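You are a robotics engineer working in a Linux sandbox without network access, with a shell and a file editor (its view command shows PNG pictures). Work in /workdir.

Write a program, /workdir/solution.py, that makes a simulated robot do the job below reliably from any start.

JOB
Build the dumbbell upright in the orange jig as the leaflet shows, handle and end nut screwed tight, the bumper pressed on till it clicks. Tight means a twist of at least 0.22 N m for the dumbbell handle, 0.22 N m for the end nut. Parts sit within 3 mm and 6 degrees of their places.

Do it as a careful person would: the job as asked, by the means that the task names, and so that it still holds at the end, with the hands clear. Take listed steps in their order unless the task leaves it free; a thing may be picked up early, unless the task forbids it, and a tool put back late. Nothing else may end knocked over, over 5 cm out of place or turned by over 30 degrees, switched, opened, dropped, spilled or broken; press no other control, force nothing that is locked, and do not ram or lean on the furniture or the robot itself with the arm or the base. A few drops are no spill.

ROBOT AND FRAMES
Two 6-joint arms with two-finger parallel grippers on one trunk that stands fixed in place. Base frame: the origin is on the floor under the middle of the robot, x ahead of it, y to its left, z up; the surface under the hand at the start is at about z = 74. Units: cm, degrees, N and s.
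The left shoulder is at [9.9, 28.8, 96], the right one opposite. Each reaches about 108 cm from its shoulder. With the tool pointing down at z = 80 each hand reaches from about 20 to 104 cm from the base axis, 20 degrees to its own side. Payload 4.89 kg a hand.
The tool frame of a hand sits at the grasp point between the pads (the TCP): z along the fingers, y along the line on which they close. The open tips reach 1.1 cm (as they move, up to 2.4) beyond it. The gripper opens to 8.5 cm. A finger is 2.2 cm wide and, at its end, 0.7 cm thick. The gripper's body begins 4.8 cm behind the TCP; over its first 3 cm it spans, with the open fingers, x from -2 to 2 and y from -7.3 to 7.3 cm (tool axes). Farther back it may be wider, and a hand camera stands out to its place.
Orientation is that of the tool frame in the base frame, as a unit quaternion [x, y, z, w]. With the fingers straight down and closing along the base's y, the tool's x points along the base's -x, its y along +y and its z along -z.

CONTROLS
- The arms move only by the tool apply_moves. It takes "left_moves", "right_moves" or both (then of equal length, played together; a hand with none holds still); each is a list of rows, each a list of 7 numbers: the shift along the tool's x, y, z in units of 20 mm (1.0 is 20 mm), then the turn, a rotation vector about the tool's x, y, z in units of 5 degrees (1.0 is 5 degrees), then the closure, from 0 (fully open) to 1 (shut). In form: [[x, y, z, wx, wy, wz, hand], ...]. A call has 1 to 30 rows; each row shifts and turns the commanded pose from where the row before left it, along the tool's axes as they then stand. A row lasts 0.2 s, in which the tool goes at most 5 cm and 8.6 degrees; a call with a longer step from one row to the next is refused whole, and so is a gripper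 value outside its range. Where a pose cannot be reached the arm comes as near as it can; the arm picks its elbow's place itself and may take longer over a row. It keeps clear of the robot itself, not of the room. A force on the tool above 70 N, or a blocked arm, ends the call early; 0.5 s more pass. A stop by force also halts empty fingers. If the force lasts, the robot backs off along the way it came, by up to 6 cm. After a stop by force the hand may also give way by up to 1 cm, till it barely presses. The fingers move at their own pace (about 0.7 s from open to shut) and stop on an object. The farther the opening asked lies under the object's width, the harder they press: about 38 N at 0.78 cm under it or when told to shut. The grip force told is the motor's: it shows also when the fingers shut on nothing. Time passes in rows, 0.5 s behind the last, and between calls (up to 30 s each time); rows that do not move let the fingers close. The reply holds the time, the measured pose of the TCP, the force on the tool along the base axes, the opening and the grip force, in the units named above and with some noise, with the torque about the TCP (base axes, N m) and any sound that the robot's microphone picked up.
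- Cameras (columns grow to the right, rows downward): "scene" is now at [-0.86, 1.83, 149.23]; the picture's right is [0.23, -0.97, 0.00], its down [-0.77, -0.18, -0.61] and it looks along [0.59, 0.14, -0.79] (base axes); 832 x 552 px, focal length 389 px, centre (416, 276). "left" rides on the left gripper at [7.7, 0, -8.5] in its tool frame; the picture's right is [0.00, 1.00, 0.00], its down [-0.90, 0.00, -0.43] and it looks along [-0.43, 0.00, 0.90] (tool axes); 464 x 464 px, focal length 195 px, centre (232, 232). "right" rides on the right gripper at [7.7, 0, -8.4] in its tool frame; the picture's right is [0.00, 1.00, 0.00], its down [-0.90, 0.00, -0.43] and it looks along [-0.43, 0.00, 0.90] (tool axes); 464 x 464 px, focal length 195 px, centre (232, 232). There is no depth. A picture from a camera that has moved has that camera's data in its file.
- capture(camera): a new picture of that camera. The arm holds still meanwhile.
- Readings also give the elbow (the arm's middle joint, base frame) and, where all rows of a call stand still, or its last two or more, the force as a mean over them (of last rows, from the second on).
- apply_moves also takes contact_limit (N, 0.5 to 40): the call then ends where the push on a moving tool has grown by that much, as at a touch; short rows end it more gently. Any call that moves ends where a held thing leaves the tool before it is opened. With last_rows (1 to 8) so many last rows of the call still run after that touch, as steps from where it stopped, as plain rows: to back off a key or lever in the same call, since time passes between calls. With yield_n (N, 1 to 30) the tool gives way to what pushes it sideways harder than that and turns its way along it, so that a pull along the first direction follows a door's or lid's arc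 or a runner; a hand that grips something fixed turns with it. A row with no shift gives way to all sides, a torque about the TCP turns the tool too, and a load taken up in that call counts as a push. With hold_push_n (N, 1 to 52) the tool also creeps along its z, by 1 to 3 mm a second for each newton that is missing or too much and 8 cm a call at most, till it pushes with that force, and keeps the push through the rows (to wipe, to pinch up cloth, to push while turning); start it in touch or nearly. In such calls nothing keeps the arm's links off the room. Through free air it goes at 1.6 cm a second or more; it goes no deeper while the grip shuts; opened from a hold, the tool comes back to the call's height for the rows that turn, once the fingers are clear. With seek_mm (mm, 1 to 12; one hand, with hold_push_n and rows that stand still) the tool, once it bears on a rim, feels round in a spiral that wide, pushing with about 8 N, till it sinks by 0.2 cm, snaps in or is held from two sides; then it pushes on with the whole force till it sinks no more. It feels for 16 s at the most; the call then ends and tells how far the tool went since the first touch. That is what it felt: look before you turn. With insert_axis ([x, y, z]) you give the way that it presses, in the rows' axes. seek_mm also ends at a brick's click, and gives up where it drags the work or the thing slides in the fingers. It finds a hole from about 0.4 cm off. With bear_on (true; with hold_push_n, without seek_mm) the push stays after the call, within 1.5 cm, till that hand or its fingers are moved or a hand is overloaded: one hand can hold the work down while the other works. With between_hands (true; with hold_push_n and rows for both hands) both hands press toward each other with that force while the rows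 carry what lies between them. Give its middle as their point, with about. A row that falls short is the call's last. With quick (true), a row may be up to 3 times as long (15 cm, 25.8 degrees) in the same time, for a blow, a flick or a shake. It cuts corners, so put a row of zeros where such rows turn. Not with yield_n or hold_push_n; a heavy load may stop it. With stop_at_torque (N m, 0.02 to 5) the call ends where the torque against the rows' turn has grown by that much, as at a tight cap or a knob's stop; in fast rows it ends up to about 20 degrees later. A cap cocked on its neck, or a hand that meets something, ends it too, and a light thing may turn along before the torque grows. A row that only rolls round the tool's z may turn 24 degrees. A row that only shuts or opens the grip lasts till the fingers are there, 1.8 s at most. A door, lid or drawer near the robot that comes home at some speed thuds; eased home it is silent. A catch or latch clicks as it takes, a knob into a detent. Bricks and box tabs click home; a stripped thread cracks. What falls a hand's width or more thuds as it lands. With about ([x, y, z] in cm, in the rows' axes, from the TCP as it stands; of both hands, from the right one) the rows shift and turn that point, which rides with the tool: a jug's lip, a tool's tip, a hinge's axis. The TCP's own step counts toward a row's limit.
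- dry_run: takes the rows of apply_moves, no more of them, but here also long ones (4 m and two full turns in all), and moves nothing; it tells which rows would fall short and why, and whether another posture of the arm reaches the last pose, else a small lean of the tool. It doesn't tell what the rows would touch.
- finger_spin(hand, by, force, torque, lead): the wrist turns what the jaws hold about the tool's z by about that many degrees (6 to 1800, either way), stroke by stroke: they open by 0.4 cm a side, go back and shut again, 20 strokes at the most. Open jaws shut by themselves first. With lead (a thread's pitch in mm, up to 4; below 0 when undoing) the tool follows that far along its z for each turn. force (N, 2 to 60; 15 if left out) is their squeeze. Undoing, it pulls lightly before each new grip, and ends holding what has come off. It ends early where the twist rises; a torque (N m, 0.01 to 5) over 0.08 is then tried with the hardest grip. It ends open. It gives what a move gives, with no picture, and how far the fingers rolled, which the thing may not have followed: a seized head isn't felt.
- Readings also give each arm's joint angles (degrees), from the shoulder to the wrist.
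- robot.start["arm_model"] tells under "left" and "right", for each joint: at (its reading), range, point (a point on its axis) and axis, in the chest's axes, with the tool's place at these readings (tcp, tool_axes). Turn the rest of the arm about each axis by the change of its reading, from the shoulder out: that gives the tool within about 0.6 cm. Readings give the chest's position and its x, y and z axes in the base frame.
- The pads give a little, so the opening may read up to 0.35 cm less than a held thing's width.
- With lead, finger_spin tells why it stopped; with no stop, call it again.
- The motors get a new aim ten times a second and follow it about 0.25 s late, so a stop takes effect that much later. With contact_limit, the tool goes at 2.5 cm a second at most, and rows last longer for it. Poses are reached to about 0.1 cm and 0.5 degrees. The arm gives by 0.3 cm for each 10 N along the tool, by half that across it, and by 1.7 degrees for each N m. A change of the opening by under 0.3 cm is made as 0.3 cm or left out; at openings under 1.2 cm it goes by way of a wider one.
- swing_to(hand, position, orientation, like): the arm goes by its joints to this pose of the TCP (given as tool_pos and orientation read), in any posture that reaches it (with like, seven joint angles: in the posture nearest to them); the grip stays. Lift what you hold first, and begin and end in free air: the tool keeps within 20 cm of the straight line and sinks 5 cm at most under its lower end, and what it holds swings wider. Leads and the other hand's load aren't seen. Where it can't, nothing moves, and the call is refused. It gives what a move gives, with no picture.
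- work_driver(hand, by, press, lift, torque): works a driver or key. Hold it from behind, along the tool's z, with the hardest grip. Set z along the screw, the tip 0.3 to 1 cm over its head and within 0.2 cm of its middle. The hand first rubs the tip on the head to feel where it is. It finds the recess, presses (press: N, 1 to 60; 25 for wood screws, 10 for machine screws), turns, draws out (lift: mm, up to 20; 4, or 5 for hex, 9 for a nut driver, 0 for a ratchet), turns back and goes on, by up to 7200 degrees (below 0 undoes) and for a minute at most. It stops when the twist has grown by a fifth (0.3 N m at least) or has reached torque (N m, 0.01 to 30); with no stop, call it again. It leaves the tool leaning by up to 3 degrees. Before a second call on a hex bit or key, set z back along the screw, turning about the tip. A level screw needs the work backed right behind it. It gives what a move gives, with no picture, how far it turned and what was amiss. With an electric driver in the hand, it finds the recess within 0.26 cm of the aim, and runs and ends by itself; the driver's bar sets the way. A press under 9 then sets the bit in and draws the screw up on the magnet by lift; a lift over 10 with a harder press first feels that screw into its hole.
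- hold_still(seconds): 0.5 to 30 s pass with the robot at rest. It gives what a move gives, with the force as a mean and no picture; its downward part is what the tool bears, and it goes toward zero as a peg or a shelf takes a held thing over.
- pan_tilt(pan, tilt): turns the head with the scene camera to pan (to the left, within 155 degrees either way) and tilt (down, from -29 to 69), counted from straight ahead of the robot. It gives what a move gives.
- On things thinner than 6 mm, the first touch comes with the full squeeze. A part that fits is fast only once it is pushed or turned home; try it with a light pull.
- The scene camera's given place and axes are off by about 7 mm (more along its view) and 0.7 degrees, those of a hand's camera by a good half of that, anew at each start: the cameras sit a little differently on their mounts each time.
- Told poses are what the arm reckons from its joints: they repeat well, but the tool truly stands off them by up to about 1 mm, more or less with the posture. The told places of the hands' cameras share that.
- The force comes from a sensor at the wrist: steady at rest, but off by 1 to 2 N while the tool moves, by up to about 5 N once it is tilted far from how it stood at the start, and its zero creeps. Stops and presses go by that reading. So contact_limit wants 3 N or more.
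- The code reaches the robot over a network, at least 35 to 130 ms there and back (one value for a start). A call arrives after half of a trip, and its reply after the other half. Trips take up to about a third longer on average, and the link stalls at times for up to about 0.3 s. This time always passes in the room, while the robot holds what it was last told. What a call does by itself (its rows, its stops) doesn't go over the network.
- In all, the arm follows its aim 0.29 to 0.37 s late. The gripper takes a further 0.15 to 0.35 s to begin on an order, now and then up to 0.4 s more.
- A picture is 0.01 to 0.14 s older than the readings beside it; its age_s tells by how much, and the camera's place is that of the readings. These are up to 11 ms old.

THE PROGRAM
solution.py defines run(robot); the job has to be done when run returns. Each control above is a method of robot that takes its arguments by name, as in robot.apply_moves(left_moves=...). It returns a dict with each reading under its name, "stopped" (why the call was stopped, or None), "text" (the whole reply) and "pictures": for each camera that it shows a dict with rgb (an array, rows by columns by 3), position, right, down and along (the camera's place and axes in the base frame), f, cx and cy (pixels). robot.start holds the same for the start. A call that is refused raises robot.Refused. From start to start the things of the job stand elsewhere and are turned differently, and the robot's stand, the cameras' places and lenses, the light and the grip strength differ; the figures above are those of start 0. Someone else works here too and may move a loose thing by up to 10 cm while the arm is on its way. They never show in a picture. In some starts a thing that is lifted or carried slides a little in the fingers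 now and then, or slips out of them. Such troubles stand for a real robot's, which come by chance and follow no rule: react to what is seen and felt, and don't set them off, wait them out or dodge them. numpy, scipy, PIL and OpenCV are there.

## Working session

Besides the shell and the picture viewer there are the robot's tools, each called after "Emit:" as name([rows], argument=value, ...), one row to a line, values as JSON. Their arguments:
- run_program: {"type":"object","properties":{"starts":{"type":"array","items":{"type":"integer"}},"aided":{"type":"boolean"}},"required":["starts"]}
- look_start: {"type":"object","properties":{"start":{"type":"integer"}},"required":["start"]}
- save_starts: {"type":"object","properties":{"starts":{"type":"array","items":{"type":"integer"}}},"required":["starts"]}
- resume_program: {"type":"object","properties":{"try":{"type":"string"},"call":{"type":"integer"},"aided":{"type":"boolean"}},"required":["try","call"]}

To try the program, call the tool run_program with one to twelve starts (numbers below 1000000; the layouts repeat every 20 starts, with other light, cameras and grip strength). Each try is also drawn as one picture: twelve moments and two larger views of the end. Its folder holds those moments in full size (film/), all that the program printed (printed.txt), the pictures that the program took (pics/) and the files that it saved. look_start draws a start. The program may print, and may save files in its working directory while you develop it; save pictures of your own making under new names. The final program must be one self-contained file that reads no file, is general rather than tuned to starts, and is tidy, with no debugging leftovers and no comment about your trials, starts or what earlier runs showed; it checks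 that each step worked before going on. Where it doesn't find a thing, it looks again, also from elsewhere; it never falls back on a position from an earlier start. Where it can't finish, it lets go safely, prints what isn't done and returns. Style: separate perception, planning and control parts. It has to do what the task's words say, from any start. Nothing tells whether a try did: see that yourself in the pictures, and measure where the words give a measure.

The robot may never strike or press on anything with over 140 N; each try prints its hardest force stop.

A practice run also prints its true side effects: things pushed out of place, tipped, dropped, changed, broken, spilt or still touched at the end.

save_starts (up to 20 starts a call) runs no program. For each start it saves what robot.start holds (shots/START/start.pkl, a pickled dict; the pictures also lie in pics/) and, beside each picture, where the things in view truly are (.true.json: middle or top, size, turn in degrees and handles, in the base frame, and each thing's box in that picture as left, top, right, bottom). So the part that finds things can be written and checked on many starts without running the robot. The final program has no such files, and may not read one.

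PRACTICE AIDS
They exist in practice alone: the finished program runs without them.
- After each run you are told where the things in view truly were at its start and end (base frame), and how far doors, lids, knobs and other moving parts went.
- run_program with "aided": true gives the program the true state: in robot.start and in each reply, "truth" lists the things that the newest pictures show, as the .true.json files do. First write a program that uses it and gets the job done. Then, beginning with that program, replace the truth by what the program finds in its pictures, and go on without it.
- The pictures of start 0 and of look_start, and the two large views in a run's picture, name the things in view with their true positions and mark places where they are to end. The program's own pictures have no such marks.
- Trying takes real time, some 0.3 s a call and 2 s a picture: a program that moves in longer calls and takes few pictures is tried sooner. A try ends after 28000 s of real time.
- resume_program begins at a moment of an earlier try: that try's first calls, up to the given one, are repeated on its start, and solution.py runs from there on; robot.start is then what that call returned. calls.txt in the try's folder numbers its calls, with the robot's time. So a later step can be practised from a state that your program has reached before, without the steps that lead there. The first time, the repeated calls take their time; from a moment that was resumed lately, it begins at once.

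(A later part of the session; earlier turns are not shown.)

```bash
cd /workdir && cat src/21_choices.py src/30_control.py
```

```text
# ---- choosing grasps and places ----

Grasp = namedtuple('Grasp', 'part side pose opening gap cost')
# how far above the table the finger tips grip each kind; the head and the upright handle go by their studs
TIP_HEIGHT = {'head': 2.6, 'handle': COLLAR[1] + 0.3, 'nut': 0.3, 'bumper': 0.35}
HANDLE_TILT = 45.0      # the lying handle is taken at this pitch and stood up at the opposite one
HANDLE_DEPTH = 1.1      # how far beyond the TCP its axis then lies
LOOK_ASIDE = 5.0        # how far past the stud a part is held to see both
LEAST_GAP = 0.05


def grasp_pose(part, yaw, pitch):
    pose = np.array([*part.at, TABLE, yaw, pitch])
    if part.lying:
        return backed(raised(pose, SOCKET[2]), HANDLE_DEPTH)
    tips = TIP_HEIGHT.get(part.kind, 0.15) + 1.1 * abs(np.sin(np.radians(pitch)))
    return backed(raised(pose, tips), tip_reach(grip_width(part)))


def grasp_openings(part):
    """The openings with which a part may be approached, the better first."""
    if part.kind in ('head', 'handle'):
        return [5.4, 4.6]
    return [grip_width(part) + 1.7, grip_width(part) + 0.9]


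def is_covered(world, part):
    """Whether the lying handle reaches over this part."""
    return any(length(part.at - [x, y]) < SHAPES[part.kind].radius + radius - 0.25
               for other in world.parts if other.lying and other is not part for x, y, radius, _ in outline(other))


def best_grasp(world, side, part, pitches=(0.0,), built=None, without=None):
    """The best grasp of this arm on a part at one of these pitches, or None."""
    if is_covered(world, part):
        return None
    heading = heading_at(side, part.at)
    if part.lying:
        turns = [0] if any(pitches) else [0, 180]
        yaws = heading + wrap(part.yaw + np.array(turns) - heading)
    elif part.kind == 'nut':
        yaws = heading + wrap(part.yaw + np.arange(0, 360, 60) - heading)
    else:
        yaws = heading + np.arange(-150, 151, 10)
    poses = np.array([grasp_pose(part, yaw, pitch) for yaw in yaws for pitch in pitches])
    space, arm = Space(world, side, without or part, built), posture(side, poses)
    liked_roll = 70 if part.kind in ('handle', 'nut') and not part.lying else 0
    effort = (np.abs(arm.roll - liked_roll) / 60 + np.abs(poses[:, 4]) / 10 + np.maximum(arm.stretch - 76, 0) / 2
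              + space.overhang(poses) / 3)
    best = None
    for rank, opening in enumerate(grasp_openings(part)):
        gap = space.approach_clearance(poses, opening)
        cost = effort + 2.0 * rank + 8 * np.maximum(0.8 - gap, 0) + 0.7 * np.maximum(2.5 - gap, 0)
        i = np.argmin(np.where(gap > LEAST_GAP, cost, np.inf))
        if gap[i] > LEAST_GAP and (best is None or cost[i] < best.cost):
            best = Grasp(part, side, poses[i], opening, gap[i], cost[i])
    return best


def station(world, side, step, liked_yaws=None):
    """The pose in which this arm holds part number `step` over its stud, or None if it can't work there."""
    part, heading = Part(LEAFLET_ORDER[step], world.jig), heading_at(side, world.jig)
    space = Space(world, side, built=step)
    for yaw in heading + np.array([0, 40, -40, 80, -80]) if liked_yaws is None else liked_yaws:
        held = grasp_pose(part, yaw, 0.0)
        pose = raised(held, stud_tip(step) + 1.5 - TABLE)
        poses = np.array([pose, beside(pose), raised(pose, 2.0)])
        if (space.clearance(poses, grip_width(part), load_spheres(part, held)).min() > 0.6
                and posture(side, poses).stretch.max() < 79.5):
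            return pose
    return None


def beside(pose):
    return pose + np.array([*(LOOK_ASIDE * unit(pose[3])), 0, 0, 0])


def station_yaws(world, side, part, pose):
    """Yaws at which to bring a part, gripped at this pose, to the jig, the better first."""
    heading, roll = heading_at(side, world.jig), posture(side, pose).roll[0]
    if part.kind == 'head':
        yaws = heading + wrap(pose[3] - part.yaw + world.jig_yaw + np.arange(0, 360, 60) - heading)
    else:
        yaws = heading + np.arange(-140, 141, 20)
    liked = heading + (np.clip(roll, 60, 140) if part.kind in ('handle', 'nut') else np.clip(roll, -40, 40))
    return yaws[np.argsort(np.abs(yaws - liked))]


def direct_grasp(world, part, step, sides, built=None, without=None):
    """The best upright grasp on a part by an arm that can also fit it as number `step`, or None."""
    grasps = [best_grasp(world, side, part, built=built, without=without)
              for side in sides if station(world, side, step) is not None]
    return min(filter(None, grasps), key=lambda grasp: grasp.cost, default=None)


def easy_later(world, part, sides, without=None):
    """Whether a part can be taken with room to spare once the handle stands in the jig."""
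    step = len(LEAFLET_ORDER) - 1 - LEAFLET_ORDER[::-1].index(part.kind)
    grasp = direct_grasp(world, part, step, sides, built=step, without=without)
    return grasp is not None and grasp.gap > 0.3


def stand_up_grasp(world, handle, sides, without=None):
    grasps = [best_grasp(world, side, handle, (HANDLE_TILT,), without=without) for side in sides]
    return min((grasp for grasp in grasps if grasp and grasp.gap > 0.3), key=lambda grasp: grasp.cost, default=None)


def free_spots(world, part, start, room, avoid):
    """Places on the table with about this much free room round them, the better first."""
    grid = table_grid(world, 2.5, 9.0)
    things = np.array([c for other in world.parts if other is not part for c in outline(other)]
                      + world.tower() + [(*xy, 3.0, TABLE) for xy in avoid])
    free = (length(grid[:, None] - things[:, :2]) - things[:, 2]).min(1)
    leaflet = Space(world, 'left').leaflet_gap(lifted(grid, TABLE))
    to_jig = length(grid - world.jig)
    cost = (0.15 * length(grid - start) + 0.2 * np.abs(to_jig - 20) + 3.0 * np.maximum(room - free, 0)
            + 0.8 * np.maximum(20 - leaflet, 0) + 0.8 * np.maximum(20 - world.inside_table(grid), 0))
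    usable = (free > 0.6 * room) & (leaflet > 7) & (to_jig > 12)
    return grid[usable][np.argsort(cost[usable])]


def set_down_pose(world, side, part, moved, pose, opening):
    """How the arm that grips `part` at `pose` sets it down as `moved`, or None."""
    heading, space = heading_at(side, moved.at), Space(world, side, part)
    if part.lying and moved.lying:
        poses = [grasp_pose(moved, heading + wrap(pose[3] + moved.yaw - part.yaw - heading), pose[4])]
    elif part.lying:
        poses = [backed([*moved.at, TABLE + HANDLE_BALANCE, heading + turn, -HANDLE_TILT], HANDLE_DEPTH)
                 for turn in (0, 25, -25, 50, -50)]
    else:
        roll = np.clip(posture(side, pose).roll[0], -90, 90)
        poses = [grasp_pose(moved, heading + roll + turn, pose[4]) for turn in (0, 30, -30, 60, -60)]
    poses = np.array(poses)
    gap = np.minimum(space.approach_clearance(poses, opening), space.clearance(poses, opening, load_spheres(part, pose)))
    good = np.flatnonzero((gap > 1.0) & (space.overhang(poses) < 1))
    return poses[good[0]] if len(good) else None


def plan_move(world, grasp, suits, stand=False, avoid=()):
    """Where and how to set a gripped part down so that suits(moved part) holds: (moved part, pose) or None."""
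    part = grasp.part
    room = 10.0 if part.kind == 'handle' else SHAPES[part.kind].radius + 4.5
    for xy in free_spots(world, part, part.at, room, avoid)[:150]:
        lying = part.lying and not stand
        for yaw in heading_at(grasp.side, xy) + np.array([60, -60, 90, -90, 20, -20] if lying else [0]):
            moved = Part(part.kind, xy, yaw, lying)
            pose = set_down_pose(world, grasp.side, part, moved, grasp.pose, grasp.opening)
            if pose is None:
                continue
            moved.yaw = part.yaw + pose[3] - grasp.pose[3]
            if suits(moved):
                return moved, pose
    return None


def calibration_poses(world, side):
    """Poses from which this arm's camera sees the jig from many sides."""
    space, heading, poses = Space(world, side), heading_at(side, world.jig), []
    for turn, pitch, distance in ((-120, 0, 15), (-70, 0, 10), (-40, 20, 14), (0, 0, 13), (20, -25, 14),
                                  (60, 20, 12), (70, 0, 17), (120, 0, 11)):
        options = np.array([backed([*world.jig, TABLE + JIG_HEIGHT, heading + turn + more, pitch - lean], distance + up)
                            for lean in (0, 20, 35) for more in (0, 20, -20) for up in (0, 4)])
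        good = np.flatnonzero(space.clearance(options, FULL_OPENING) > 2.5)
        if len(good):
            poses.append(options[good[0]])
    return poses


def search_poses(world, sides):
    """Arms and poses from which their cameras see the table, beginning round the jig."""
    places = sorted(table_grid(world, 18.0, 10.0), key=lambda xy: length(xy - world.jig))
    for xy in places:
        for side in sorted(sides, key=lambda side: -SIDES[side] * xy[1]):
            pose = np.array([*xy, CLEAR_HEIGHT, heading_at(side, xy), 0.0])
            if Space(world, side).clearance(pose, FULL_OPENING)[0] > 1.5:
                yield side, pose
                break


# ======================================================================================
# Control
# ======================================================================================

SQUEEZE = 0.9           # how far under a part's width the fingers are told to go


@dataclass
class Hold:
    """A part in the fingers, with the grasp that took it and its spheres in the tool frame."""
    grasp: Grasp
    width: float
    load: np.ndarray


class Arm:
    """One arm with its gripper and camera.  Keeps track of the pose that it was last told."""

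    def __init__(self, robot, side):
        self.robot, self.side = robot, side
        self.mount = np.zeros(6)        # the correction of the camera's mount
        self.offset = np.zeros(3)       # from the arm's own reckoning to the world's
        self.hold = None
        self.told_opening = FULL_OPENING
        self.read(robot.start)
        self.take_pose_as_told()

    def read(self, reply):
        side = self.side
        self.position = np.array(reply[side + '_tool_pos'], float) + self.offset
        self.axes = Rotation.from_quat(reply[side + '_orientation']).as_matrix()
        self.force = np.array(reply.get(side + '_mean force', reply[side + '_force']), float)
        self.torque = np.array(reply[side + '_ft_torque'], float)
        self.opening = reply[side + '_opening']
        self.stopped = reply.get('stopped')
        self.heard = ' '.join(line for line in reply.get('text', '').lower().split('\n') if line.startswith('heard'))

    def take_pose_as_told(self):
        self.told_position, self.told_axes = self.position.copy(), self.axes.copy()
        yaw = bearing(self.axes[:2, 1]) - 90
        pitch = np.degrees(np.arctan2(self.axes[2, 0], -self.axes[2, 2]))
        self.pose = np.array([*self.position, yaw, pitch])
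        heading = posture(self.side, self.pose).heading[0]
        self.pose[3] = heading + wrap(yaw - heading)

    def calibrate(self, mount, shift):
        self.mount, self.offset = mount, self.offset + shift
        self.position = self.position + shift
        self.take_pose_as_told()

    def row(self, shift=(0, 0, 0), turn=(0, 0, 0)):
        closure = np.clip(1 - self.told_opening / FULL_OPENING, 0, 1)
        return [float(v) for v in (*np.divide(shift, 2.0), *np.divide(turn, 5.0), closure)]

    def play(self, rows, **options):
        """Runs rows, in as many calls as they need.  True if nothing stopped them."""
        for first in range(0, len(rows), 30):
            try:
                self.read(self.robot.apply_moves(**{self.side + '_moves': rows[first:first + 30]}, **options))
            except self.robot.Refused as refusal:
                self.take_pose_as_told()
                raise Trouble(f'a move was refused: {refusal}') from refusal
            if self.stopped:
                self.take_pose_as_told()
                return False
        return True

    def rows_to(self, goal, step, turn):
        start = np.array([*self.told_position, *self.pose[3:]])
        count = max(1, int(np.ceil(max(length(goal[:3] - start[:3]) / step, length(goal[3:] - start[3:]) / turn))))
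        rows = []
        for pose in between(start, goal, count + 1)[1:]:
            axes = tool_axes(pose)
            rows.append(self.row((pose[:3] - self.told_position) @ self.told_axes,
                                 Rotation.from_matrix(self.told_axes.T @ axes).as_rotvec(degrees=True)))
            self.told_position, self.told_axes = pose[:3], axes
        self.pose = goal.copy()
        return rows

    def move(self, goal, step=4.5, turn=7.0, settle=0, **options):
        """Goes straight to a pose.  True if it got there, False if the call was stopped on the way."""
        rows = self.rows_to(np.array(goal, float), step, turn)
        if not self.play(rows + [self.row()] * settle, **options):
            return False
        miss = self.position - self.told_position
        twist = Rotation.from_matrix(self.told_axes.T @ self.axes).as_rotvec()
        if length(miss) > 0.6 or length(twist) > 0.05:
            self.take_pose_as_told()
        elif settle:
            self.told_position = self.told_position + miss / 2
            self.told_axes = self.told_axes @ Rotation.from_rotvec(twist / 2).as_matrix()
        if length(miss) > 2.0:
            raise Trouble(f'the {self.side} arm fell short')
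        return True

    def go(self, goal, **options):
        """A move through free air."""
        arrived = self.move(goal, **options)
        self.check_hold()
        if not arrived:
            raise Trouble(f'the {self.side} arm was stopped: {self.stopped}')

    def go_exactly(self, goal):
        for _ in range(3):
            self.go(goal, step=2.5, settle=1)
            if length(self.position[:2] - goal[:2]) < 0.05:
                return

    def touch(self, goal, limit=5.0):
        """Goes gently toward a pose.  True if something was touched on the way."""
        arrived = self.move(goal, step=0.45, contact_limit=limit)
        self.check_hold()
        return not arrived

    def at_height(self, z):
        return np.array([*self.pose[:2], z, *self.pose[3:]])

    def set_opening(self, opening):
        self.told_opening = float(np.clip(opening, 0, FULL_OPENING))
        self.play([self.row()])

    def grip(self, width):
        """Shuts on something of this width.  True if it is there."""
        self.set_opening(width - SQUEEZE if width > 2 else 0.0)
        return self.holds(width)

    def holds(self, width):
        return -0.4 < self.opening - width < 0.3

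    def check_hold(self):
        if self.hold and (not self.holds(self.hold.width) or 'left the tool' in (self.stopped or '')):
            kind, self.hold = self.hold.grasp.part.kind, None
            raise Trouble(f'the {kind} part slipped out of the fingers')

    def release(self, opening):
        self.hold = None
        self.set_opening(opening)

    def roll(self, degrees, rate, **options):
        """Turns about the tool's axis, clockwise seen from above, at this many degrees a row."""
        count = int(np.ceil(abs(degrees) / rate))
        done = self.play([self.row(turn=(0, 0, degrees / count))] * count, **options)
        self.told_axes = self.told_axes @ Rotation.from_rotvec([0, 0, degrees * done], degrees=True).as_matrix()
        self.pose[3] -= degrees * done
        return done

    def picture(self):
        return self.robot.capture(camera=self.side)['pictures'][self.side]
```

```bash
cd /workdir && cat src/40_job.py dev/debug.py build.py dev/ed.py
```

```text
# ======================================================================================
# The job
# ======================================================================================

TIGHT = 0.42            # N m as read; well above what the job asks
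ROLL_RANGE = 150.0
MOST_TRIES = 12         # for any one of the leaflet's steps


class Job:
    def __init__(self, robot):
        self.robot, self.world = robot, World()
        self.arms = {side: Arm(robot, side) for side in SIDES}
        self.sides = []                         # the arms whose cameras are calibrated
        self.scene_offset = np.zeros(3)
        self.surveyed = False                   # nothing has been touched since the last survey

    # ---- getting about ----

    def travel(self, arm, goal, opening=None):
        for other in self.arms.values():
            if other is not arm:
                self.park(other)
        self.follow_route(arm, goal, opening)

    def follow_route(self, arm, goal, opening=None):
        width = arm.opening if opening is None else max(opening, arm.opening)
        route = Space(self.world, arm.side).route(arm.pose, goal, width, arm.hold and arm.hold.load)
        if opening is not None:
            arm.told_opening = opening
        for leg, pose in enumerate(route, 1):
            arm.go(pose, step=3.5 if arm.hold else 4.5, settle=int(leg == len(route)))

    def park(self, arm):
        if length(arm.pose[:3] - park_pose(arm.side)[:3]) > 3:
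            self.follow_route(arm, park_pose(arm.side))

    # ---- looking ----

    def scene_view(self):
        view = View(self.robot.capture(camera='scene')['pictures']['scene'], np.zeros(6), self.scene_offset)
        for arm in self.arms.values():
            view.hide_spheres(*arm_cover(arm.side, arm.pose, arm.opening))
        view.read_colours(lifted(level_grid((40, -25), (85, 35), 1.0), TABLE))
        return view

    def hand_view(self, arm, table_only=True):
        """A picture of the hand's camera; with table_only, the leaflet and the jig are left out of it."""
        world, view = self.world, View(arm.picture(), arm.mount, arm.offset)
        view.hide_spheres(*arm_cover(arm.side, arm.pose, arm.opening))
        past_the_hand = view.seen.copy()
        view.hide_leaflet(world.leaflet)
        view.hide_cylinders(world.tower(), 0.1)
        grid = table_grid(world, 1.5, 3.0)
        view.read_colours(lifted(grid[length(grid - view.position[:2]) < 40], TABLE))
        if not table_only:
            view.seen = past_the_hand
        return view

    def find_work_place(self):
        """Finds the table, the leaflet and the jig, if need be with the head turned."""
        world, (pan, tilt) = self.world, self.robot.start['head pan, tilt']
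        for arm in self.arms.values():
            arm.go(arm.at_height(max(arm.pose[2], CLEAR_HEIGHT + 3)))
            arm.go(park_pose(arm.side))
        for turn in (None, (pan + 15, tilt - 5), (pan - 15, tilt - 5), (0, 45)):
            if turn:
                self.robot.pan_tilt(pan=turn[0], tilt=turn[1])
            view = self.scene_view()
            world.table = find_table(view)
            world.leaflet = find_leaflet(view, table_grid(world, 1.0, 5.0))
            if world.leaflet is not None:
                view.hide_leaflet(world.leaflet)
                world.jig = find_jig(view, table_grid(world, 0.5, 3.0))
                if world.jig is not None:
                    return self.take_stock(view)
        raise Trouble('the jig or the leaflet was not found')

    def take_stock(self, view):
        """Lists the loose parts anew; those that are hidden from the scene camera are taken to lie as before."""
        world = self.world
        view.hide_leaflet(world.leaflet)
        view.hide_cylinders(world.tower(), 0.4)
        found = find_parts(view, table_grid(world, 0.5, 3.0), world, 0.35)
        for part in world.parts:
            same = [other for other in found if other.kind == part.kind]
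            hidden = view.sample(view.seen, circle(2.0, TABLE + 1) + [*part.at, 0]).mean() < 0.8
            if hidden and len(same) < world.wanted(part.kind) and all(length(o.at - part.at) > 3 for o in same):
                found.append(part)
        world.parts = found
        self.surveyed = True

    def survey(self):
        for arm in self.arms.values():
            self.park(arm)
        self.take_stock(self.scene_view())

    def calibrate(self):
        """Calibrates each hand's camera on the empty jig, and with that finds the jig exactly."""
        world = self.world
        for side in sorted(SIDES, key=lambda side: -SIDES[side] * world.jig[1]):
            arm, views = self.arms[side], []
            try:
                for pose in calibration_poses(world, side):
                    self.travel(arm, pose)
                    views.append(self.hand_view(arm, table_only=False))
                mount, jig, quality = calibrate(views, world.jig)
            except Trouble as trouble:
                print(f'the {side} camera is not calibrated: {trouble}')
                continue
            if quality < 0.6:
                continue
            if not self.sides:
                shift = jig[:2] - world.jig
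                for xy in [world.jig, world.table, world.leaflet[:2], self.scene_offset[:2]]:
                    xy += shift
                for part in world.parts:
                    part.at = part.at + shift
                world.jig_yaw = find_tabs(views, world.jig, jig[3])
            arm.calibrate(mount, lifted(world.jig, TABLE) - jig[:3])
            self.sides.append(side)
        if not self.sides:
            raise Trouble('no hand camera could be calibrated')

    def known(self, kind):
        return [part for part in self.world.parts if part.kind == kind]

    def search(self, kind):
        """Looks for a missing part: with the scene camera, then with the hands' cameras all over the table."""
        world = self.world
        if not self.surveyed:
            self.survey()
        for side, pose in search_poses(world, self.sides):
            if len(self.known(kind)) >= world.wanted(kind):
                return
            self.travel(self.arms[side], pose, FULL_OPENING)
            view = self.hand_view(self.arms[side])
            grid = table_grid(world, 0.5, 2.0)
            for part in find_parts(view, grid[length(grid - view.position[:2]) < 30], world, 0.45):
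                if part.kind == kind and all(length(part.at - other.at) > 3 for other in world.parts):
                    world.parts.append(part)
        if not self.known(kind):
            raise Trouble(f'no {kind} part was found')

    # ---- taking and setting down ----

    def take(self, grasp, choose):
        """Looks at a part from close by, and takes it with the grasp that choose() then gives."""
        world, part = self.world, grasp.part
        for _ in range(3):
            arm, look = self.arms[grasp.side], backed(grasp.pose, LOOK_DISTANCE)
            self.travel(arm, look, grasp.opening)
            view = self.hand_view(arm)
            if part not in follow_parts(view, world):
                self.surveyed = False
                raise Trouble(f'the {part.kind} part is not where it was')
            if part.kind in PLAIN_KINDS:
                self.check_kind(view, part)
            grasp = choose()
            if grasp is None:
                raise Trouble(f'there is no room to grip the {part.kind} part')
            if grasp.side == arm.side and length(backed(grasp.pose, LOOK_DISTANCE)[:3] - look[:3]) < 2.5:
                break
        else:
            raise Trouble(f'the {part.kind} part does not hold still')
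        self.surveyed = False
        if abs(grasp.pose[3] - look[3]) > 15 or abs(grasp.pose[4] - look[4]) > 5:
            self.travel(arm, backed(grasp.pose, LOOK_DISTANCE), grasp.opening)
        arm.told_opening = grasp.opening
        above = backed(grasp.pose, 7.0 if part.kind == 'handle' else 4.5)
        arm.go(above, step=2.5, settle=1)
        if arm.touch(grasp.pose, limit=6.0) and length(arm.position - grasp.pose[:3]) > 0.3:
            raise Trouble(f'the fingers met something above the {part.kind} part')
        grasp = grasp._replace(pose=np.array([*arm.position, *grasp.pose[3:]]))
        if not arm.grip(grip_width(part)):
            arm.set_opening(grasp.opening)
            raise Trouble(f'the fingers did not close on the {part.kind} part')
        world.parts.remove(part)
        arm.hold = Hold(grasp, grip_width(part), load_spheres(part, grasp.pose))
        arm.go(raised(arm.pose, CARRY_LIFT), step=1.6)
        return arm

    def check_kind(self, view, part):
        """Swaps the names of two grey parts if the close view shows that they were mixed up."""
        evidence = plain_evidence(view, part.at)
        kind = max((kind for kind in PLAIN_KINDS if self.world.wanted(kind)), key=evidence.get)
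        if evidence[kind] > evidence[part.kind] + 0.25:
            for other in self.known(kind):
                other.kind = part.kind
            mistaken, part.kind = part.kind, kind
            self.surveyed = True
            raise Trouble(f'what was taken for the {mistaken} is the {kind}')

    def set_down(self, arm, suits=lambda moved: True, stand=False):
        """Sets the held part down on a free place that suits."""
        world, grasp, avoid = self.world, arm.hold.grasp, []
        if stand:
            arm.go(arm.at_height(TABLE + HANDLE_BALANCE + CARRY_LIFT + 1), step=2.0)
        for _ in range(4):
            plan = plan_move(world, grasp, suits, stand, avoid) or plan_move(world, grasp, lambda _: True, stand, avoid)
            if plan is None:
                break
            moved, pose = plan
            self.travel(arm, raised(pose, CARRY_LIFT))
            arm.go(raised(pose, 2.0), step=1.5)
            arm.touch(raised(pose, -0.3), limit=4.0)
            if arm.position[2] < pose[2] + 0.8:
                arm.release(6.0 if moved.kind == 'handle' else grasp.opening)
                world.parts.append(moved)
                arm.go(backed(arm.pose, LOOK_DISTANCE), step=2.5)
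                return
            avoid.append(moved.at)
            arm.go(raised(pose, CARRY_LIFT), step=1.5)
        raise Trouble(f'there is no free place for the {grasp.part.kind} part')

    def relay(self, part, suits):
        """Moves a part, with any grasp of either arm, to a free place that suits."""
        world = self.world

        def choose():
            for pitches in [(0.0,)] + ([] if part.kind in ('head', 'handle') else [(-30.0, -15.0, 15.0, 30.0)]):
                grasps = filter(None, (best_grasp(world, side, part, pitches) for side in self.sides))
                for grasp in sorted(grasps, key=lambda grasp: grasp.cost):
                    if plan_move(world, grasp, suits):
                        return grasp
            return None
        grasp = choose()
        if grasp:
            self.set_down(self.take(grasp, choose), suits)
        return grasp is not None

    def make_room(self, part):
        """Moves away a neighbour of a part that can't be gripped."""
        for other in sorted(self.world.parts, key=lambda other: length(other.at - part.at))[1:4]:
            if length(other.at - part.at) < 16 and self.relay(other, lambda moved: length(moved.at - part.at) > 14):
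                return
        raise Trouble(f'the {part.kind} part is out of reach')

    def stage_one(self):
        """Moves one part that would be hard to reach past the upright handle.  False if there is none to move."""
        world = self.world
        for part in world.parts:
            if part.kind != 'handle' and not is_covered(world, part) and not easy_later(world, part, self.sides):
                if self.relay(part, lambda moved: easy_later(world, moved, self.sides, without=part)):
                    return True
        return False

    def stand_handle(self, handle):
        world = self.world

        def can_be_fitted(moved):
            return direct_grasp(world, moved, HANDLE_STEP, self.sides, without=handle) is not None

        def choose():
            grasp = stand_up_grasp(world, handle, self.sides)
            return grasp if grasp and plan_move(world, grasp, lambda _: True, stand=True) else None
        grasp = choose()
        if grasp:
            self.set_down(self.take(grasp, choose), can_be_fitted, stand=True)
        elif not self.relay(handle, lambda moved: stand_up_grasp(world, moved, self.sides, without=handle)):
            self.make_room(handle)

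    # ---- fitting ----

    def aim(self, arm, step):
        """Looks at the held part and at the stack.  Returns the pose at which the part would sit in its place."""
        world, grasp, kind = self.world, arm.hold.grasp, LEAFLET_ORDER[step]
        over = station(world, arm.side, step, station_yaws(world, arm.side, grasp.part, grasp.pose))
        if over is None:
            raise Trouble('the jig is out of reach')
        self.travel(arm, beside(over))
        view = self.hand_view(arm, table_only=False)
        under = (lifted(grasp.part.at, TABLE) - grasp.pose[:3]) @ tool_axes(grasp.pose) * [1, 0, 1]
        yaw = arm.pose[3] + (grasp.part.yaw - grasp.pose[3] if kind == 'head' else 0.0)
        expected = np.array([*(arm.position + arm.axes @ under), yaw, 0, 0, 0])
        held = measure(view, kind, expected, IN_HAND, (8, 5, 3, 2, 1.5))
        self.log('held', kind, ((held.state[:3] - expected[:3]) @ arm.axes), held.state[3:] - expected[3:], held.quality)
        if held.quality > 0.5 and length(held.state[:2] - expected[:2]) > 0.15 and kind != 'handle':
            under = (held.state[:3] - arm.position) @ arm.axes
        if kind == 'head' and held.quality > 0.5:
            over[3] += wrap(world.jig_yaw - held.state[3] + arm.pose[3] - over[3], 60)
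        target = world.jig
        if step > 1:
            stack = measure(view, LEAFLET_ORDER[step - 1], [*world.jig, seat_height(step - 1), world.nut_yaw, 0, 0, 0], ON_TABLE)
            self.log('stack', stack.state[:2] - world.jig, stack.state[6], stack.quality)
            if stack.quality > 0.45 and length(stack.state[:2] - world.jig) < 0.6:
                target = stack.state[:2]
        return np.array([*(lifted(target, seat_height(step)) - tool_axes(over) @ under), *over[3:]])

    def bring(self, arm, step):
        """Lowers the held part onto its stud, or into the jig.  Returns how far above its seat it stands."""
        kind, entry = LEAFLET_ORDER[step], stud_tip(step) - seat_height(step)
        seat = self.aim(arm, step)
        for nudge in ((0, 0), (0.2, 0), (-0.2, 0), (0, 0.2), (0, -0.2)):
            pose = seat + np.array([*(tool_axes(seat)[:2, :2] @ nudge), 0, 0, 0])
            arm.go_exactly(raised(pose, entry + 1.0))
            arm.touch(raised(pose, -0.3))
            height = arm.position[2] - seat[2]
            self.log('touch', kind, nudge, height, entry, arm.force, arm.position[:2] - pose[:2])
            if kind in DISCS and 0.3 < height < entry - 0.6:
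                arm.touch(arm.at_height(seat[2] - 0.3), limit=10.0)
                height = arm.position[2] - seat[2]
                self.log('again', height, arm.force)
            if height < entry - ENTRY_DEPTH.get(kind, 0.6):
                self.world.set_on = True
                return height
            arm.go(arm.at_height(seat[2] + entry + 1.0), step=1.0)
        raise Trouble(f'the {kind} part does not go on')

    def let_go(self, arm, width):
        """Opens the fingers and draws them up clear of the stack."""
        arm.release(max(width + 1.4, 3.0))
        top = max(cylinder[3] for cylinder in self.world.tower())
        arm.go(arm.at_height(max(arm.pose[2], top + tip_reach(arm.opening) + 2.0)), step=2.0)

    def regrip(self, arm, width, drop=0.0):
        """Opens, turns back as far as the wrist goes by whole flats, and grips again."""
        arm.release(width + 1.5)
        arm.take_pose_as_told()
        back = 60 * np.floor((ROLL_RANGE + 10 - posture(arm.side, arm.pose).roll[0]) / 60)
        if back > 0:
            arm.roll(-back, 20.0)
        arm.go_exactly(np.array([*self.axis, arm.pose[2] - drop, arm.pose[3], 0.0]))
        if not arm.grip(width):
            raise Trouble('the fingers did not close on the threaded part')

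    def tighten(self, arm):
        """Turns on by small steps.  True once the twist is that of a tight thread."""
        for _ in range(16):
            twist = arm.torque[2] - self.free_torque
            self.log('twist', twist, arm.position[2])
            if twist > TIGHT:
                return True
            if posture(arm.side, arm.pose).roll[0] < -ROLL_RANGE - 8:
                break
            arm.roll(float(np.clip((TIGHT + 0.05 - twist) * 20, 2, 6)), 2.0)
        return False

    def screw(self, arm, step, height):
        """Screws the gripped handle or nut down, stroke by stroke, till it is tight."""
        kind, width = LEAFLET_ORDER[step], arm.hold.width
        self.axis, seated = arm.position[:2].copy(), arm.position[2] - height
        self.free_torque, arm.hold = arm.torque[2], None
        for stroke in range(14):
            room = posture(arm.side, arm.pose).roll[0] + ROLL_RANGE
            stiff = not arm.roll(room, 7.0, hold_push_n=4.0, stop_at_torque=0.1)
            height = arm.position[2] - seated
            self.log('stroke', kind, room, stiff, height, arm.torque[2] - self.free_torque, arm.force, arm.stopped)
            by_stud = kind == 'handle' and width < 2
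            if stiff and not by_stud and self.tighten(arm):
                self.world.nut_yaw = arm.pose[3]
                self.let_go(arm, width)
                if height > 0.3:
                    raise Trouble(f'the {kind} is tight but not down')
                return
            drop = 0.0
            if by_stud and (stiff or stroke >= 1):
                width, drop = 2 * COLLAR[2], COLLAR_GRIP_DROP
            self.regrip(arm, width, drop)
            seated -= drop
            self.free_torque = arm.torque[2]
        raise Trouble(f'the {kind} does not get tight')

    def press(self, arm, height):
        """Presses the gripped bumper home."""
        seated = arm.position[2] - height
        for force in (15, 30, 45):
            arm.play([arm.row()] * 10, hold_push_n=force)
            self.log('press', force, arm.position[2] - seated, arm.force, arm.heard, arm.opening)
            if 'click' in arm.heard:
                break
        arm.take_pose_as_told()
        self.let_go(arm, SHAPES['bumper'].width)

    def fit(self, part, step):
        world = self.world

        def choose():
            return direct_grasp(world, part, step, self.sides)
        arm = self.take(choose(), choose)
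        height = self.bring(arm, step)
        if part.kind in ('handle', 'nut'):
            self.screw(arm, step, height)
        elif part.kind == 'bumper':
            self.press(arm, height)
        else:
            self.let_go(arm, grip_width(part))
            if height > 0.35:
                raise Trouble(f'the {part.kind} part is not seated')
        world.built, world.set_on = step + 1, False

    def choose_part(self, kind):
        """Of two like discs, the lower stack gets the one that would be the harder to take later."""
        world = self.world
        return min(self.known(kind), key=lambda part: (is_covered(world, part), easy_later(world, part, self.sides),
                                                       -length(part.at - world.jig)))

    def advance(self):
        """Does the next thing toward the leaflet's next step."""
        world = self.world
        step, kind = world.built, LEAFLET_ORDER[world.built]
        if not self.known(kind):
            self.search(kind)
        part = self.choose_part(kind) if kind in DISCS else self.known(kind)[0]
        if kind == 'handle' and self.stage_one():
            return
        if part.lying:
            self.stand_handle(part)
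        elif direct_grasp(world, part, step, self.sides):
            self.fit(part, step)
        elif not self.relay(part, lambda moved: direct_grasp(world, moved, step, self.sides, without=part)):
            self.make_room(part)

    def recover(self):
        """Brings the hands into free air, empty, and looks at everything again."""
        for arm in self.arms.values():
            if arm.hold:
                self.set_down(arm)
            elif arm.pose[2] < CLEAR_HEIGHT + 3 and Space(self.world, arm.side).clearance(arm.pose, arm.opening)[0] < 1.2:
                arm.go(backed(arm.pose, 7.0), step=2.0)
        if not self.surveyed:
            self.survey()

    def build(self):
        self.find_work_place()
        self.calibrate()
        tries, step = 0, 0
        while self.world.built < len(LEAFLET_ORDER) and tries < MOST_TRIES:
            try:
                self.advance()
            except Trouble as trouble:
                print(f'step {step + 1}: {trouble}')
                self.recover()
            tries, step = (tries + 1) * (self.world.built == step), self.world.built

    def log(self, *_):
        pass


ENTRY_DEPTH = {'handle': 0.3, 'nut': 0.2, 'bumper': -0.5}
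COLLAR_GRIP_DROP = 1.25


def run(robot):
    job = Job(robot)
    try:
        job.build()
        for arm in job.arms.values():
            job.park(arm)
    except Trouble as trouble:
        print(f'stopped: {trouble}')
    left = LEAFLET_ORDER[job.world.built:]
    print('not fitted: ' + ', '.join(left) if left else 'the dumbbell is built')


# ---- debug hooks ----
import pickle as _pk, time as _time, copy as _copy
np.set_printoptions(suppress=True,precision=2,linewidth=250)
_L=open('log.txt','w'); _S={'n':0,'clock':0,'truth':None,'job':None,'calls':0}
def _fmt(x): return f'{x:.2f}' if isinstance(x,(float,np.floating)) else str(x)
def _log(*a): _L.write(f"{_S['clock']:6.1f} c{_S['calls']} "+' '.join(map(_fmt,a))+'\n'); _L.flush()
Job.log=lambda self,*a:_log(*a)
_print=print
def print(*a): _log('PRINT',*a); _print(*a)
_read=Arm.read
def _r(self,reply):
    _read(self,reply); _S['clock']=reply.get('clock',0); _S['calls']+=1
    if self.heard or (self.stopped and 'touch' not in self.stopped and 'contact' not in self.stopped): _log('  !',self.side,self.stopped,self.heard,self.position)
Arm.read=_r
def _wrap(name):
    f=getattr(Job,name)
    def g(self,*a,**k):
        _S['job']=self; d=[(x.part.kind,x.part.at,x.side,x.pose,round(x.opening,1),round(x.gap,2)) if isinstance(x,Grasp) else (x.kind,x.at) if isinstance(x,Part) else x.side if isinstance(x,Arm) else x for x in a if not callable(x) and not isinstance(x,View)]
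        _log(name,*[_fmt(y) for x in d for y in (x if isinstance(x,tuple) else [x])]); r=f(self,*a,**k)
        if name in('take_stock',): _log('  parts',' '.join(f"{p.kind[:3]}{p.at.round(1)}{p.score:.2f}" for p in self.world.parts))
        if name=='calibrate': _log('  cal',self.world.jig,self.world.jig_yaw,[(x.mount,x.offset) for x in self.arms.values()])
        if name=='take': _log('  took',r.hold.grasp.part.at,r.hold.grasp.part.score,r.hold.grasp.pose,r.hold.grasp.gap,r.opening)
        if name=='set_down': _log('  put',self.world.parts[-1].at)
        return r
    setattr(Job,name,g)
for _n in ('take','set_down','take_stock','calibrate','search','recover','make_room','stand_handle'): _wrap(_n)
_vi=View.__init__
def _v(self,picture,mount,offset):
    _vi(self,picture,mount,offset); j=_S['job']; _S['n']+=1; _S['calls']+=1
    if j: _pk.dump(dict(P=picture,mount=mount,offset=offset,world=j.world.__dict__|{'parts':[p.__dict__ for p in j.world.parts]},arms={s:(a.pose,a.opening,a.position,a.axes) for s,a in j.arms.items()},clock=_S['clock']),open(f"v{_S['n']:03d}.pkl",'wb')); _log('  view',_S['n'])
View.__init__=_v
import sys,glob
parts=sorted(glob.glob('src/*.py'))+sys.argv[1:]
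open('solution.py','w').write(''.join(open(p).read() for p in parts).rstrip()+'\n')
def sub(f,a,b):
    p='/workdir/src/'+f; s=open(p).read(); assert s.count(a)>=1,(f,a); open(p,'w').write(s.replace(a,b))
def cut(f,a,b,new):
    p='/workdir/src/'+f; s=open(p).read(); i=s.index(a); j=s.index(b,i) if b else len(s); open(p,'w').write(s[:i]+new+s[j:])
```

Emit:
run_program(starts=[20,21,22,23])

```text
start 20: the program ran to its end; ended at 435 s after 248 calls; force stops 0; side effects: none; picture: runs/017_start20/film.png
truly, at the start (base frame, cm): studded head middle [62.7, 31.7, 77.8], turned 178.0 degrees; green weight disc middle [91.4, -11.0, 74.5], turned 171.0 degrees; yellow weight disc middle [70.6, 38.7, 74.5], turned 90.0 degrees; blue weight disc middle [44.5, 18.1, 74.6], turned 34.0 degrees; red weight disc middle [45.3, 28.1, 74.7], turned -100.0 degrees; red weight disc middle [53.3, 40.7, 74.7], turned 162.0 degrees; blue weight disc middle [75.7, 9.4, 74.6], turned -131.0 degrees; yellow weight disc middle [54.8, 21.1, 74.5], turned 140.0 degrees; green weight disc middle [74.6, -18.5, 74.5], turned -112.0 degrees; dumbbell handle middle [48.0, -13.0, 75.9], turned -124.0 degrees; end nut middle [77.8, 19.2, 75.2], turned 140.0 degrees; end bumper middle [48.9, 9.1, 74.6], turned 69.0 degrees; leaflet middle [88.4, 46.3, 87.3], turned -95.0 degrees
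truly, at the end (base frame, cm): studded head middle [67.8, 18.8, 78.4], turned 150.0 degrees; green weight disc middle [67.8, 18.8, 76.9], turned -170.0 degrees; yellow weight disc middle [67.8, 18.8, 77.9], turned 71.0 degrees; blue weight disc middle [44.5, 18.1, 74.6], turned 34.0 degrees; red weight disc middle [45.3, 28.1, 74.7], turned -100.0 degrees; red weight disc middle [67.7, 18.8, 80.4], turned 138.0 degrees; blue weight disc middle [67.7, 18.8, 79.1], turned -125.0 degrees; yellow weight disc middle [54.8, 21.1, 74.5], turned 140.0 degrees; green weight disc middle [74.8, -9.8, 74.5], turned -112.0 degrees; dumbbell handle middle [48.0, -13.0, 75.9], turned -124.0 degrees; end nut middle [78.0, 19.2, 75.2], turned 141.0 degrees; end bumper middle [48.9, 9.1, 74.6], turned 69.0 degrees
step 2: the fingers did not close on the green part
step 2: there is no room to grip the green part
step 6: the fingers did not close on the nut part
step 6: the fingers did not close on the nut part
step 6: the fingers did not close on the nut part
step 6: the fingers did not close on the nut part
step 6: the fingers did not close on the nut part
step 6: the fingers did not close on the nut part
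step 6: the fingers did not close on the nut part
step 6: the fingers did not close on the nut part
step 6: the fingers did not close on the nut part
step 6: the fingers did not close on the nut part
step 6: the fingers did not close on the nut part
step 6: the fingers did not close on the nut part
not fitted: handle, red, blue, yellow, green, nut, bumper

start 21: the program ran to its end; ended at 395 s after 211 calls; force stops 0; side effects: none; picture: runs/017_start21/film.png
truly, at the start (base frame, cm): studded head middle [64.9, 22.5, 77.8], turned 130.0 degrees; green weight disc middle [55.2, 13.1, 74.5], turned 78.0 degrees; yellow weight disc middle [53.7, 25.8, 74.5], turned 62.0 degrees; blue weight disc middle [50.7, -24.0, 74.6], turned 30.0 degrees; red weight disc middle [55.3, 45.1, 74.7], turned 105.0 degrees; red weight disc middle [43.5, 21.9, 74.7], turned -2.0 degrees; blue weight disc middle [48.9, -4.2, 74.6], turned -178.0 degrees; yellow weight disc middle [64.7, 33.0, 74.5], turned 66.0 degrees; green weight disc middle [67.2, -24.5, 74.5], turned 3.0 degrees; dumbbell handle middle [70.6, 15.0, 75.9], turned -119.0 degrees; end nut middle [53.7, 5.3, 75.2], turned -66.0 degrees; end bumper middle [63.8, -1.6, 74.6], turned 116.0 degrees; leaflet middle [90.9, 34.9, 87.3], turned -90.0 degrees
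truly, at the end (base frame, cm): studded head middle [62.8, 13.9, 78.4], turned 150.0 degrees; green weight disc middle [62.9, 13.9, 76.9], turned 75.0 degrees; yellow weight disc middle [53.7, 25.8, 74.5], turned 62.0 degrees; blue weight disc middle [62.8, 13.9, 79.1], turned 62.0 degrees; red weight disc middle [62.8, 13.8, 80.4], turned 65.0 degrees; red weight disc middle [43.5, 21.9, 74.7], turned -2.0 degrees; blue weight disc middle [48.9, -4.2, 74.6], turned -178.0 degrees; yellow weight disc middle [62.8, 13.9, 77.9], turned 47.0 degrees; green weight disc middle [67.2, -24.5, 74.5], turned 3.0 degrees; dumbbell handle middle [76.4, -6.7, 82.7], turned -161.0 degrees; end nut middle [53.7, 5.3, 75.2], turned -66.0 degrees; end bumper middle [63.8, -1.6, 74.6], turned 116.0 degrees
step 2: the green part does not hold still
step 6: the handle part slipped out of the fingers
step 6: the handle part is not where it was
step 6: the handle part is not where it was
step 6: the handle part is not where it was
step 6: the handle part is not where it was
step 6: the handle part is not where it was
step 6: the handle part is not where it was
step 6: the handle part is not where it was
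step 6: the handle part is not where it was
not fitted: handle, red, blue, yellow, green, nut, bumper

start 22: the program ran to its end; ended at 422 s after 234 calls; force stops 0; side effects: none; picture: runs/017_start22/film.png
truly, at the start (base frame, cm): studded head middle [54.5, 26.0, 77.8], turned 159.0 degrees; green weight disc middle [47.8, -2.1, 74.5], turned -110.0 degrees; yellow weight disc middle [66.4, 10.3, 74.5], turned -158.0 degrees; blue weight disc middle [50.5, -10.8, 74.6], turned 21.0 degrees; red weight disc middle [56.7, 37.4, 74.7], turned 164.0 degrees; red weight disc middle [70.0, 31.2, 74.7], turned 37.0 degrees; blue weight disc middle [65.2, -2.8, 74.6], turned -65.0 degrees; yellow weight disc middle [36.4, 29.1, 74.5], turned -165.0 degrees; green weight disc middle [61.6, -15.2, 74.5], turned -79.0 degrees; dumbbell handle middle [86.2, -15.8, 75.9], turned -154.0 degrees; end nut middle [39.3, 11.3, 75.2], turned -165.0 degrees; end bumper middle [70.0, -28.0, 74.6], turned 60.0 degrees; leaflet middle [85.7, 23.8, 87.3], turned -90.0 degrees
truly, at the end (base frame, cm): studded head middle [57.8, 3.8, 78.4], turned 150.0 degrees; green weight disc middle [47.8, -2.1, 74.5], turned -110.0 degrees; yellow weight disc middle [66.4, 10.3, 74.5], turned -158.0 degrees; blue weight disc middle [57.9, 3.7, 79.1], turned 35.0 degrees; red weight disc middle [57.8, 3.7, 80.4], turned 129.0 degrees; red weight disc middle [70.0, 31.2, 74.7], turned 37.0 degrees; blue weight disc middle [65.2, -2.8, 74.6], turned -65.0 degrees; yellow weight disc middle [57.9, 3.8, 77.9], turned 175.0 degrees; green weight disc middle [57.8, 3.8, 76.9], turned -66.0 degrees; dumbbell handle middle [71.4, -17.2, 82.7], turned -162.0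 degrees; end nut middle [39.3, 11.3, 75.2], turned -165.0 degrees; end bumper middle [70.0, -28.0, 74.6], turned 60.0 degrees
step 1: the head part does not go on
step 2: the fingers did not close on the green part
step 2: the green part slipped out of the fingers
step 3: the yellow part slipped out of the fingers
step 6: the handle part is not where it was
step 6: the handle part is not where it was
step 6: the handle part is not where it was
step 6: the handle part is not where it was
step 6: the handle part is not where it was
step 6: the handle part is not where it was
step 6: the handle part is not where it was
step 6: the handle part is not where it was
step 6: the handle part is not where it was
step 6: the handle part is not where it was
not fitted: handle, red, blue, yellow, green, nut, bumper

start 23: the program ran to its end; ended at 169 s after 117 calls; force stops 0; side effects: db head is still touched; picture: runs/017_start23/film.png
truly, at the start (base frame, cm): studded head middle [55.6, 31.9, 77.8], turned -45.0 degrees; green weight disc middle [68.3, -6.7, 74.5], turned -87.0 degrees; yellow weight disc middle [61.4, 14.5, 74.5], turned 63.0 degrees; blue weight disc middle [87.9, -9.3, 74.6], turned 156.0 degrees; red weight disc middle [76.5, -4.2, 74.7], turned 108.0 degrees; red weight disc middle [72.2, 33.7, 74.7], turned 103.0 degrees; blue weight disc middle [55.2, -6.1, 74.6], turned -156.0 degrees; yellow weight disc middle [78.2, 20.6, 74.5], turned -59.0 degrees; green weight disc middle [79.0, -16.1, 74.5], turned 47.0 degrees; dumbbell handle middle [65.3, -21.2, 75.9], turned 145.0 degrees; end nut middle [80.1, -31.3, 75.2], turned -2.0 degrees; end bumper middle [56.5, 7.3, 74.6], turned 9.0 degrees; leaflet middle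 [96.5, 20.8, 87.3], turned -87.0 degrees
truly, at the end (base frame, cm): studded head middle [47.0, 26.1, 81.3], turned -57.0 degrees; green weight disc middle [68.3, -6.7, 74.5], turned -87.0 degrees; yellow weight disc middle [61.4, 14.5, 74.5], turned 63.0 degrees; blue weight disc middle [87.9, -9.3, 74.6], turned 156.0 degrees; red weight disc middle [76.5, -4.2, 74.7], turned 108.0 degrees; red weight disc middle [72.2, 33.7, 74.7], turned 103.0 degrees; blue weight disc middle [55.2, -6.1, 74.6], turned -156.0 degrees; yellow weight disc middle [78.2, 20.6, 74.5], turned -59.0 degrees; green weight disc middle [79.0, -16.1, 74.5], turned 47.0 degrees; dumbbell handle middle [65.3, -21.2, 75.9], turned 145.0 degrees; end nut middle [80.1, -31.3, 75.2], turned -2.0 degrees; end bumper middle [56.5, 7.3, 74.6], turned 9.0 degrees
step 1: the head part does not go on
step 1: the head part does not go on
stopped: there is no free place for the head part
not fitted: head, green, yellow, blue, red, handle, red, blue, yellow, green, nut, bumper
```

```bash
cd /workdir; cat runs/017_start20/log.txt | cut -c1-260 | head -90; ls runs/017_start20 | head -30
```

```text
   7.0 c7 take_stock
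   7.0 c7   parts gre[ 73.4 -16.7]0.96 gre[89.7 -9.2]0.88 yel[54.  22.3]0.97 yel[69.6 39.8]0.84 blu[43.9 19.3]0.99 blu[74.5 10.8]0.98 red[44.8 29.1]0.99 red[52.5 41.7]0.99 han[48.7 -9.6]0.97 hea[62.  32.8]0.92 nut[77.  20.5]0.95 bum[47.9 10.4]0.79
   7.0 c7 calibrate
  12.1 c9   view 2
  14.7 c11   view 3
  16.9 c13   view 4
  19.3 c15   view 5
  21.3 c17   view 6
  24.1 c19   view 7
  26.0 c21   view 8
  28.6 c23   view 9
  37.5 c26   view 10
  40.1 c28   view 11
  42.1 c30   view 12
  44.3 c32   view 13
  46.3 c34   view 14
  48.7 c36   view 15
  50.1 c38   view 16
  52.7 c40   view 17
  52.7 c40   cal [67.76 18.8 ] 90.05 [(array([ 0.05, -0.45,  0.06, -0.07, -0.06, -0.1 ]), array([ 0.  ,  0.  , -0.02])), (array([-0.16, -0.05,  0.13, -0.27,  0.02,  0.24]), array([-0.  ,  0.01, -0.07]))]
  52.7 c40 take head [62.17 31.24] left [62.17 31.24 79.05  2.71  0.  ] 5.40 4.79
  61.8 c43   view 18
  69.3 c47   took [62.62 31.65] 0.60 [62.62 31.66 79.08  3.1   0.  ] 4.73 1.15
  71.5 c49   view 19
  71.5 c49 held head [-0.15 -0.08 -0.08] [ 1.24 -4.92 -4.33  0.02] 0.83
  77.3 c53   ! left stopped in row 6 (left hand): the force on the tool changed by as much as was asked; the commanded pose now lies on the row's line, as far along as the tool got  [67.71 18.88 79.69]
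  77.3 c53 touch head (0, 0) 0.06 1.30 [ 0.3 -1.1 -1.6] [ 0.05 -0.05]
  80.1 c55 take green [ 73.59 -18.34] right [ 73.59 -18.34  76.3    8.51   0.  ] 6.40 6.10
  86.9 c58   view 20
  94.2 c62 PRINT step 2: the fingers did not close on the green part
  94.2 c62 recover
  99.2 c65   view 21
  99.2 c65 take_stock
  99.2 c65   parts gre[73.8 -9.6]0.95 gre[ 89.9 -10.7]0.88 yel[54.2 20.7]0.97 yel[69.8 38.2]0.84 blu[44.  17.7]0.99 blu[74.7  9.2]0.98 red[44.9 27.6]0.99 red[52.7 40.1]0.99 han[ 48.9 -11.1]0.96 nut[77.2 18.9]0.95 bum[48.   8.9]0.80
  99.2 c65 take green [ 89.9  -10.75] right [ 89.9  -10.75  76.3   11.82   0.  ] 6.40 6.10
 104.0 c67   view 22
 104.0 c67 PRINT step 2: there is no room to grip the green part
 104.0 c67 recover
 104.0 c67 take green [ 91.29 -11.01] right [ 90.75 -11.12  76.51  11.48 -15.  ] 6.40 6.07
 106.3 c69   view 23
 114.0 c73   took [ 91.29 -11.01] 1.00 [ 90.81 -11.15  76.48  11.48 -15.  ] 6.06 4.67
 114.0 c73 set_down right
 119.3 c76   ! right stopped in row 6 (right hand): the force on the tool changed by as much as was asked; the commanded pose now lies on the row's line, as far along as the tool got  [82.19  1.77 76.49]
 122.0 c78   put [82.67  1.91]
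 122.0 c78 take green [82.67  1.91] left [ 82.67   1.91  76.3  -18.69   0.  ] 6.40 5.46
 130.2 c81   view 24
 137.1 c85   took [82.7   1.93] 1.00 [ 82.64   1.91  76.25 -18.67   0.  ] 5.18 4.67
 141.2 c88   view 25
 141.2 c88 held green [-0.08 -0.02  0.14] [0.   0.37 0.82 0.01] 0.98
 147.1 c90   ! left stopped in row 17 (left hand): the force on the tool changed by as much as was asked; the commanded pose now lies on the row's line, as far along as the tool got  [67.69 18.79 78.67]
 147.1 c90 touch green (0, 0) 0.09 5.90 [ 1.3 -0.5 -0.4] [-0.02 -0.01]
 150.4 c92 take yellow [69.8  38.15] left [69.8  38.15 76.23  8.65  0.  ] 6.80 4.49
 152.5 c94   view 26
 161.0 c98   took [70.56 38.7 ] 1.00 [70.49 38.77 76.28  9.04  0.  ] 3.85 5.04
 164.2 c101   view 27
 164.2 c101 held yellow [-0.17  0.01  0.19] [0.   1.29 1.41 0.01] 0.89
 164.2 c101 stack [ 0.03 -0.04] 0.02 0.91
 169.6 c103   ! left stopped in row 14 (left hand): the force on the tool changed by as much as was asked; the commanded pose now lies on the row's line, as far along as the tool got  [67.64 18.83 79.67]
 169.6 c103 touch yellow (0, 0) -0.13 4.90 [-0.1 -1.2  0.6] [0.06 0.05]
 172.7 c105 take blue [75.73  9.36] left [ 75.73   9.36  76.15 -15.06   0.  ] 7.20 2.70
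 174.4 c107   view 28
 181.2 c111   took [75.68  9.42] 1.00 [ 75.63   9.44  76.12 -15.03   0.  ] 2.67 5.47
 182.7 c113   view 29
 182.7 c113 held blue [-0.02 -0.02  0.17] [0.   0.19 0.75 0.01] 1.00
 182.7 c113 stack [-0.04 -0.04] 0.02 0.93
 187.6 c115   ! left stopped in row 12 (left hand): the force on the tool changed by as much as was asked; the commanded pose now lies on the row's line, as far along as the tool got  [67.73 18.79 80.62]
 187.6 c115 touch blue (0, 0) 0.05 3.78 [ 0.7 -0.5 -0.9] [0.06 0.02]
 190.2 c117 take red [52.73 40.15] left [52.73 40.15 76.06 14.38  0.  ] 7.60 5.86
 192.5 c119   view 30
 200.0 c123   took [53.22 40.67] 0.99 [53.16 40.67 76.   14.87  0.  ] 5.86 5.79
 205.7 c127   view 31
 205.7 c127 held red [-0.14 -0.04  0.17] [0.   0.4  0.11 0.01] 1.00
 205.7 c127 stack [-0.05 -0.03] 0.01 0.98
 210.0 c129   ! left stopped in row 9 (left hand): the force on the tool changed by as much as was asked; the commanded pose now lies on the row's line, as far along as the tool got  [67.64 18.82 81.68]
 210.0 c129 touch red (0, 0) 0.00 2.55 [ 0.9 -0.1 -1.6] [-0.02  0.04]
 212.6 c131 take nut [77.71 19.08] left [77.71 19.08 76.56 80.29  0.  ] 5.70 0.24
 216.8 c133   view 32
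 224.1 c137 PRINT step 6: the fingers did not close on the nut part
 224.1 c137 recover
 229.3 c140   view 33
 229.3 c140 take_stock
 229.3 c140   parts gre[73.8 -9.7]0.95 yel[54.2 20.7]0.97 blu[44.  17.7]0.99 red[44.9 27.6]0.99 han[ 48.8 -11.1]0.95 nut[77.7 18.8]0.88 bum[48.   8.9]0.79
 229.3 c140 take nut [77.67 18.81] left [77.67 18.81 76.56 60.    0.  ] 5.70 0.93
 234.0 c142   view 34
 243.1 c147 PRINT step 6: the fingers did not close on the nut part
 243.1 c147 recover
 248.1 c150   view 35
 248.1 c150 take_stock
 248.1 c150   parts gre[73.8 -9.6]0.96 yel[54.2 20.7]0.97 blu[44.  17.7]0.99 red[44.8 27.5]0.99 han[ 48.9 -11.1]0.97 nut[77.7 18.8]0.88 bum[48.1  8.9]0.76
 248.1 c150 take nut [77.67 18.81] left [77.67 18.81 76.56 60.    0.  ] 5.70 0.93
calls.txt
film
film.png
log.txt
pics
printed.txt
solution.py
v002.pkl
v003.pkl
v004.pkl
v005.pkl
v006.pkl
v007.pkl
v008.pkl
v009.pkl
v010.pkl
v011.pkl
v012.pkl
v013.pkl
v014.pkl
v015.pkl
v016.pkl
v017.pkl
v018.pkl
v019.pkl
v020.pkl
v021.pkl
v022.pkl
v023.pkl
v024.pkl
```

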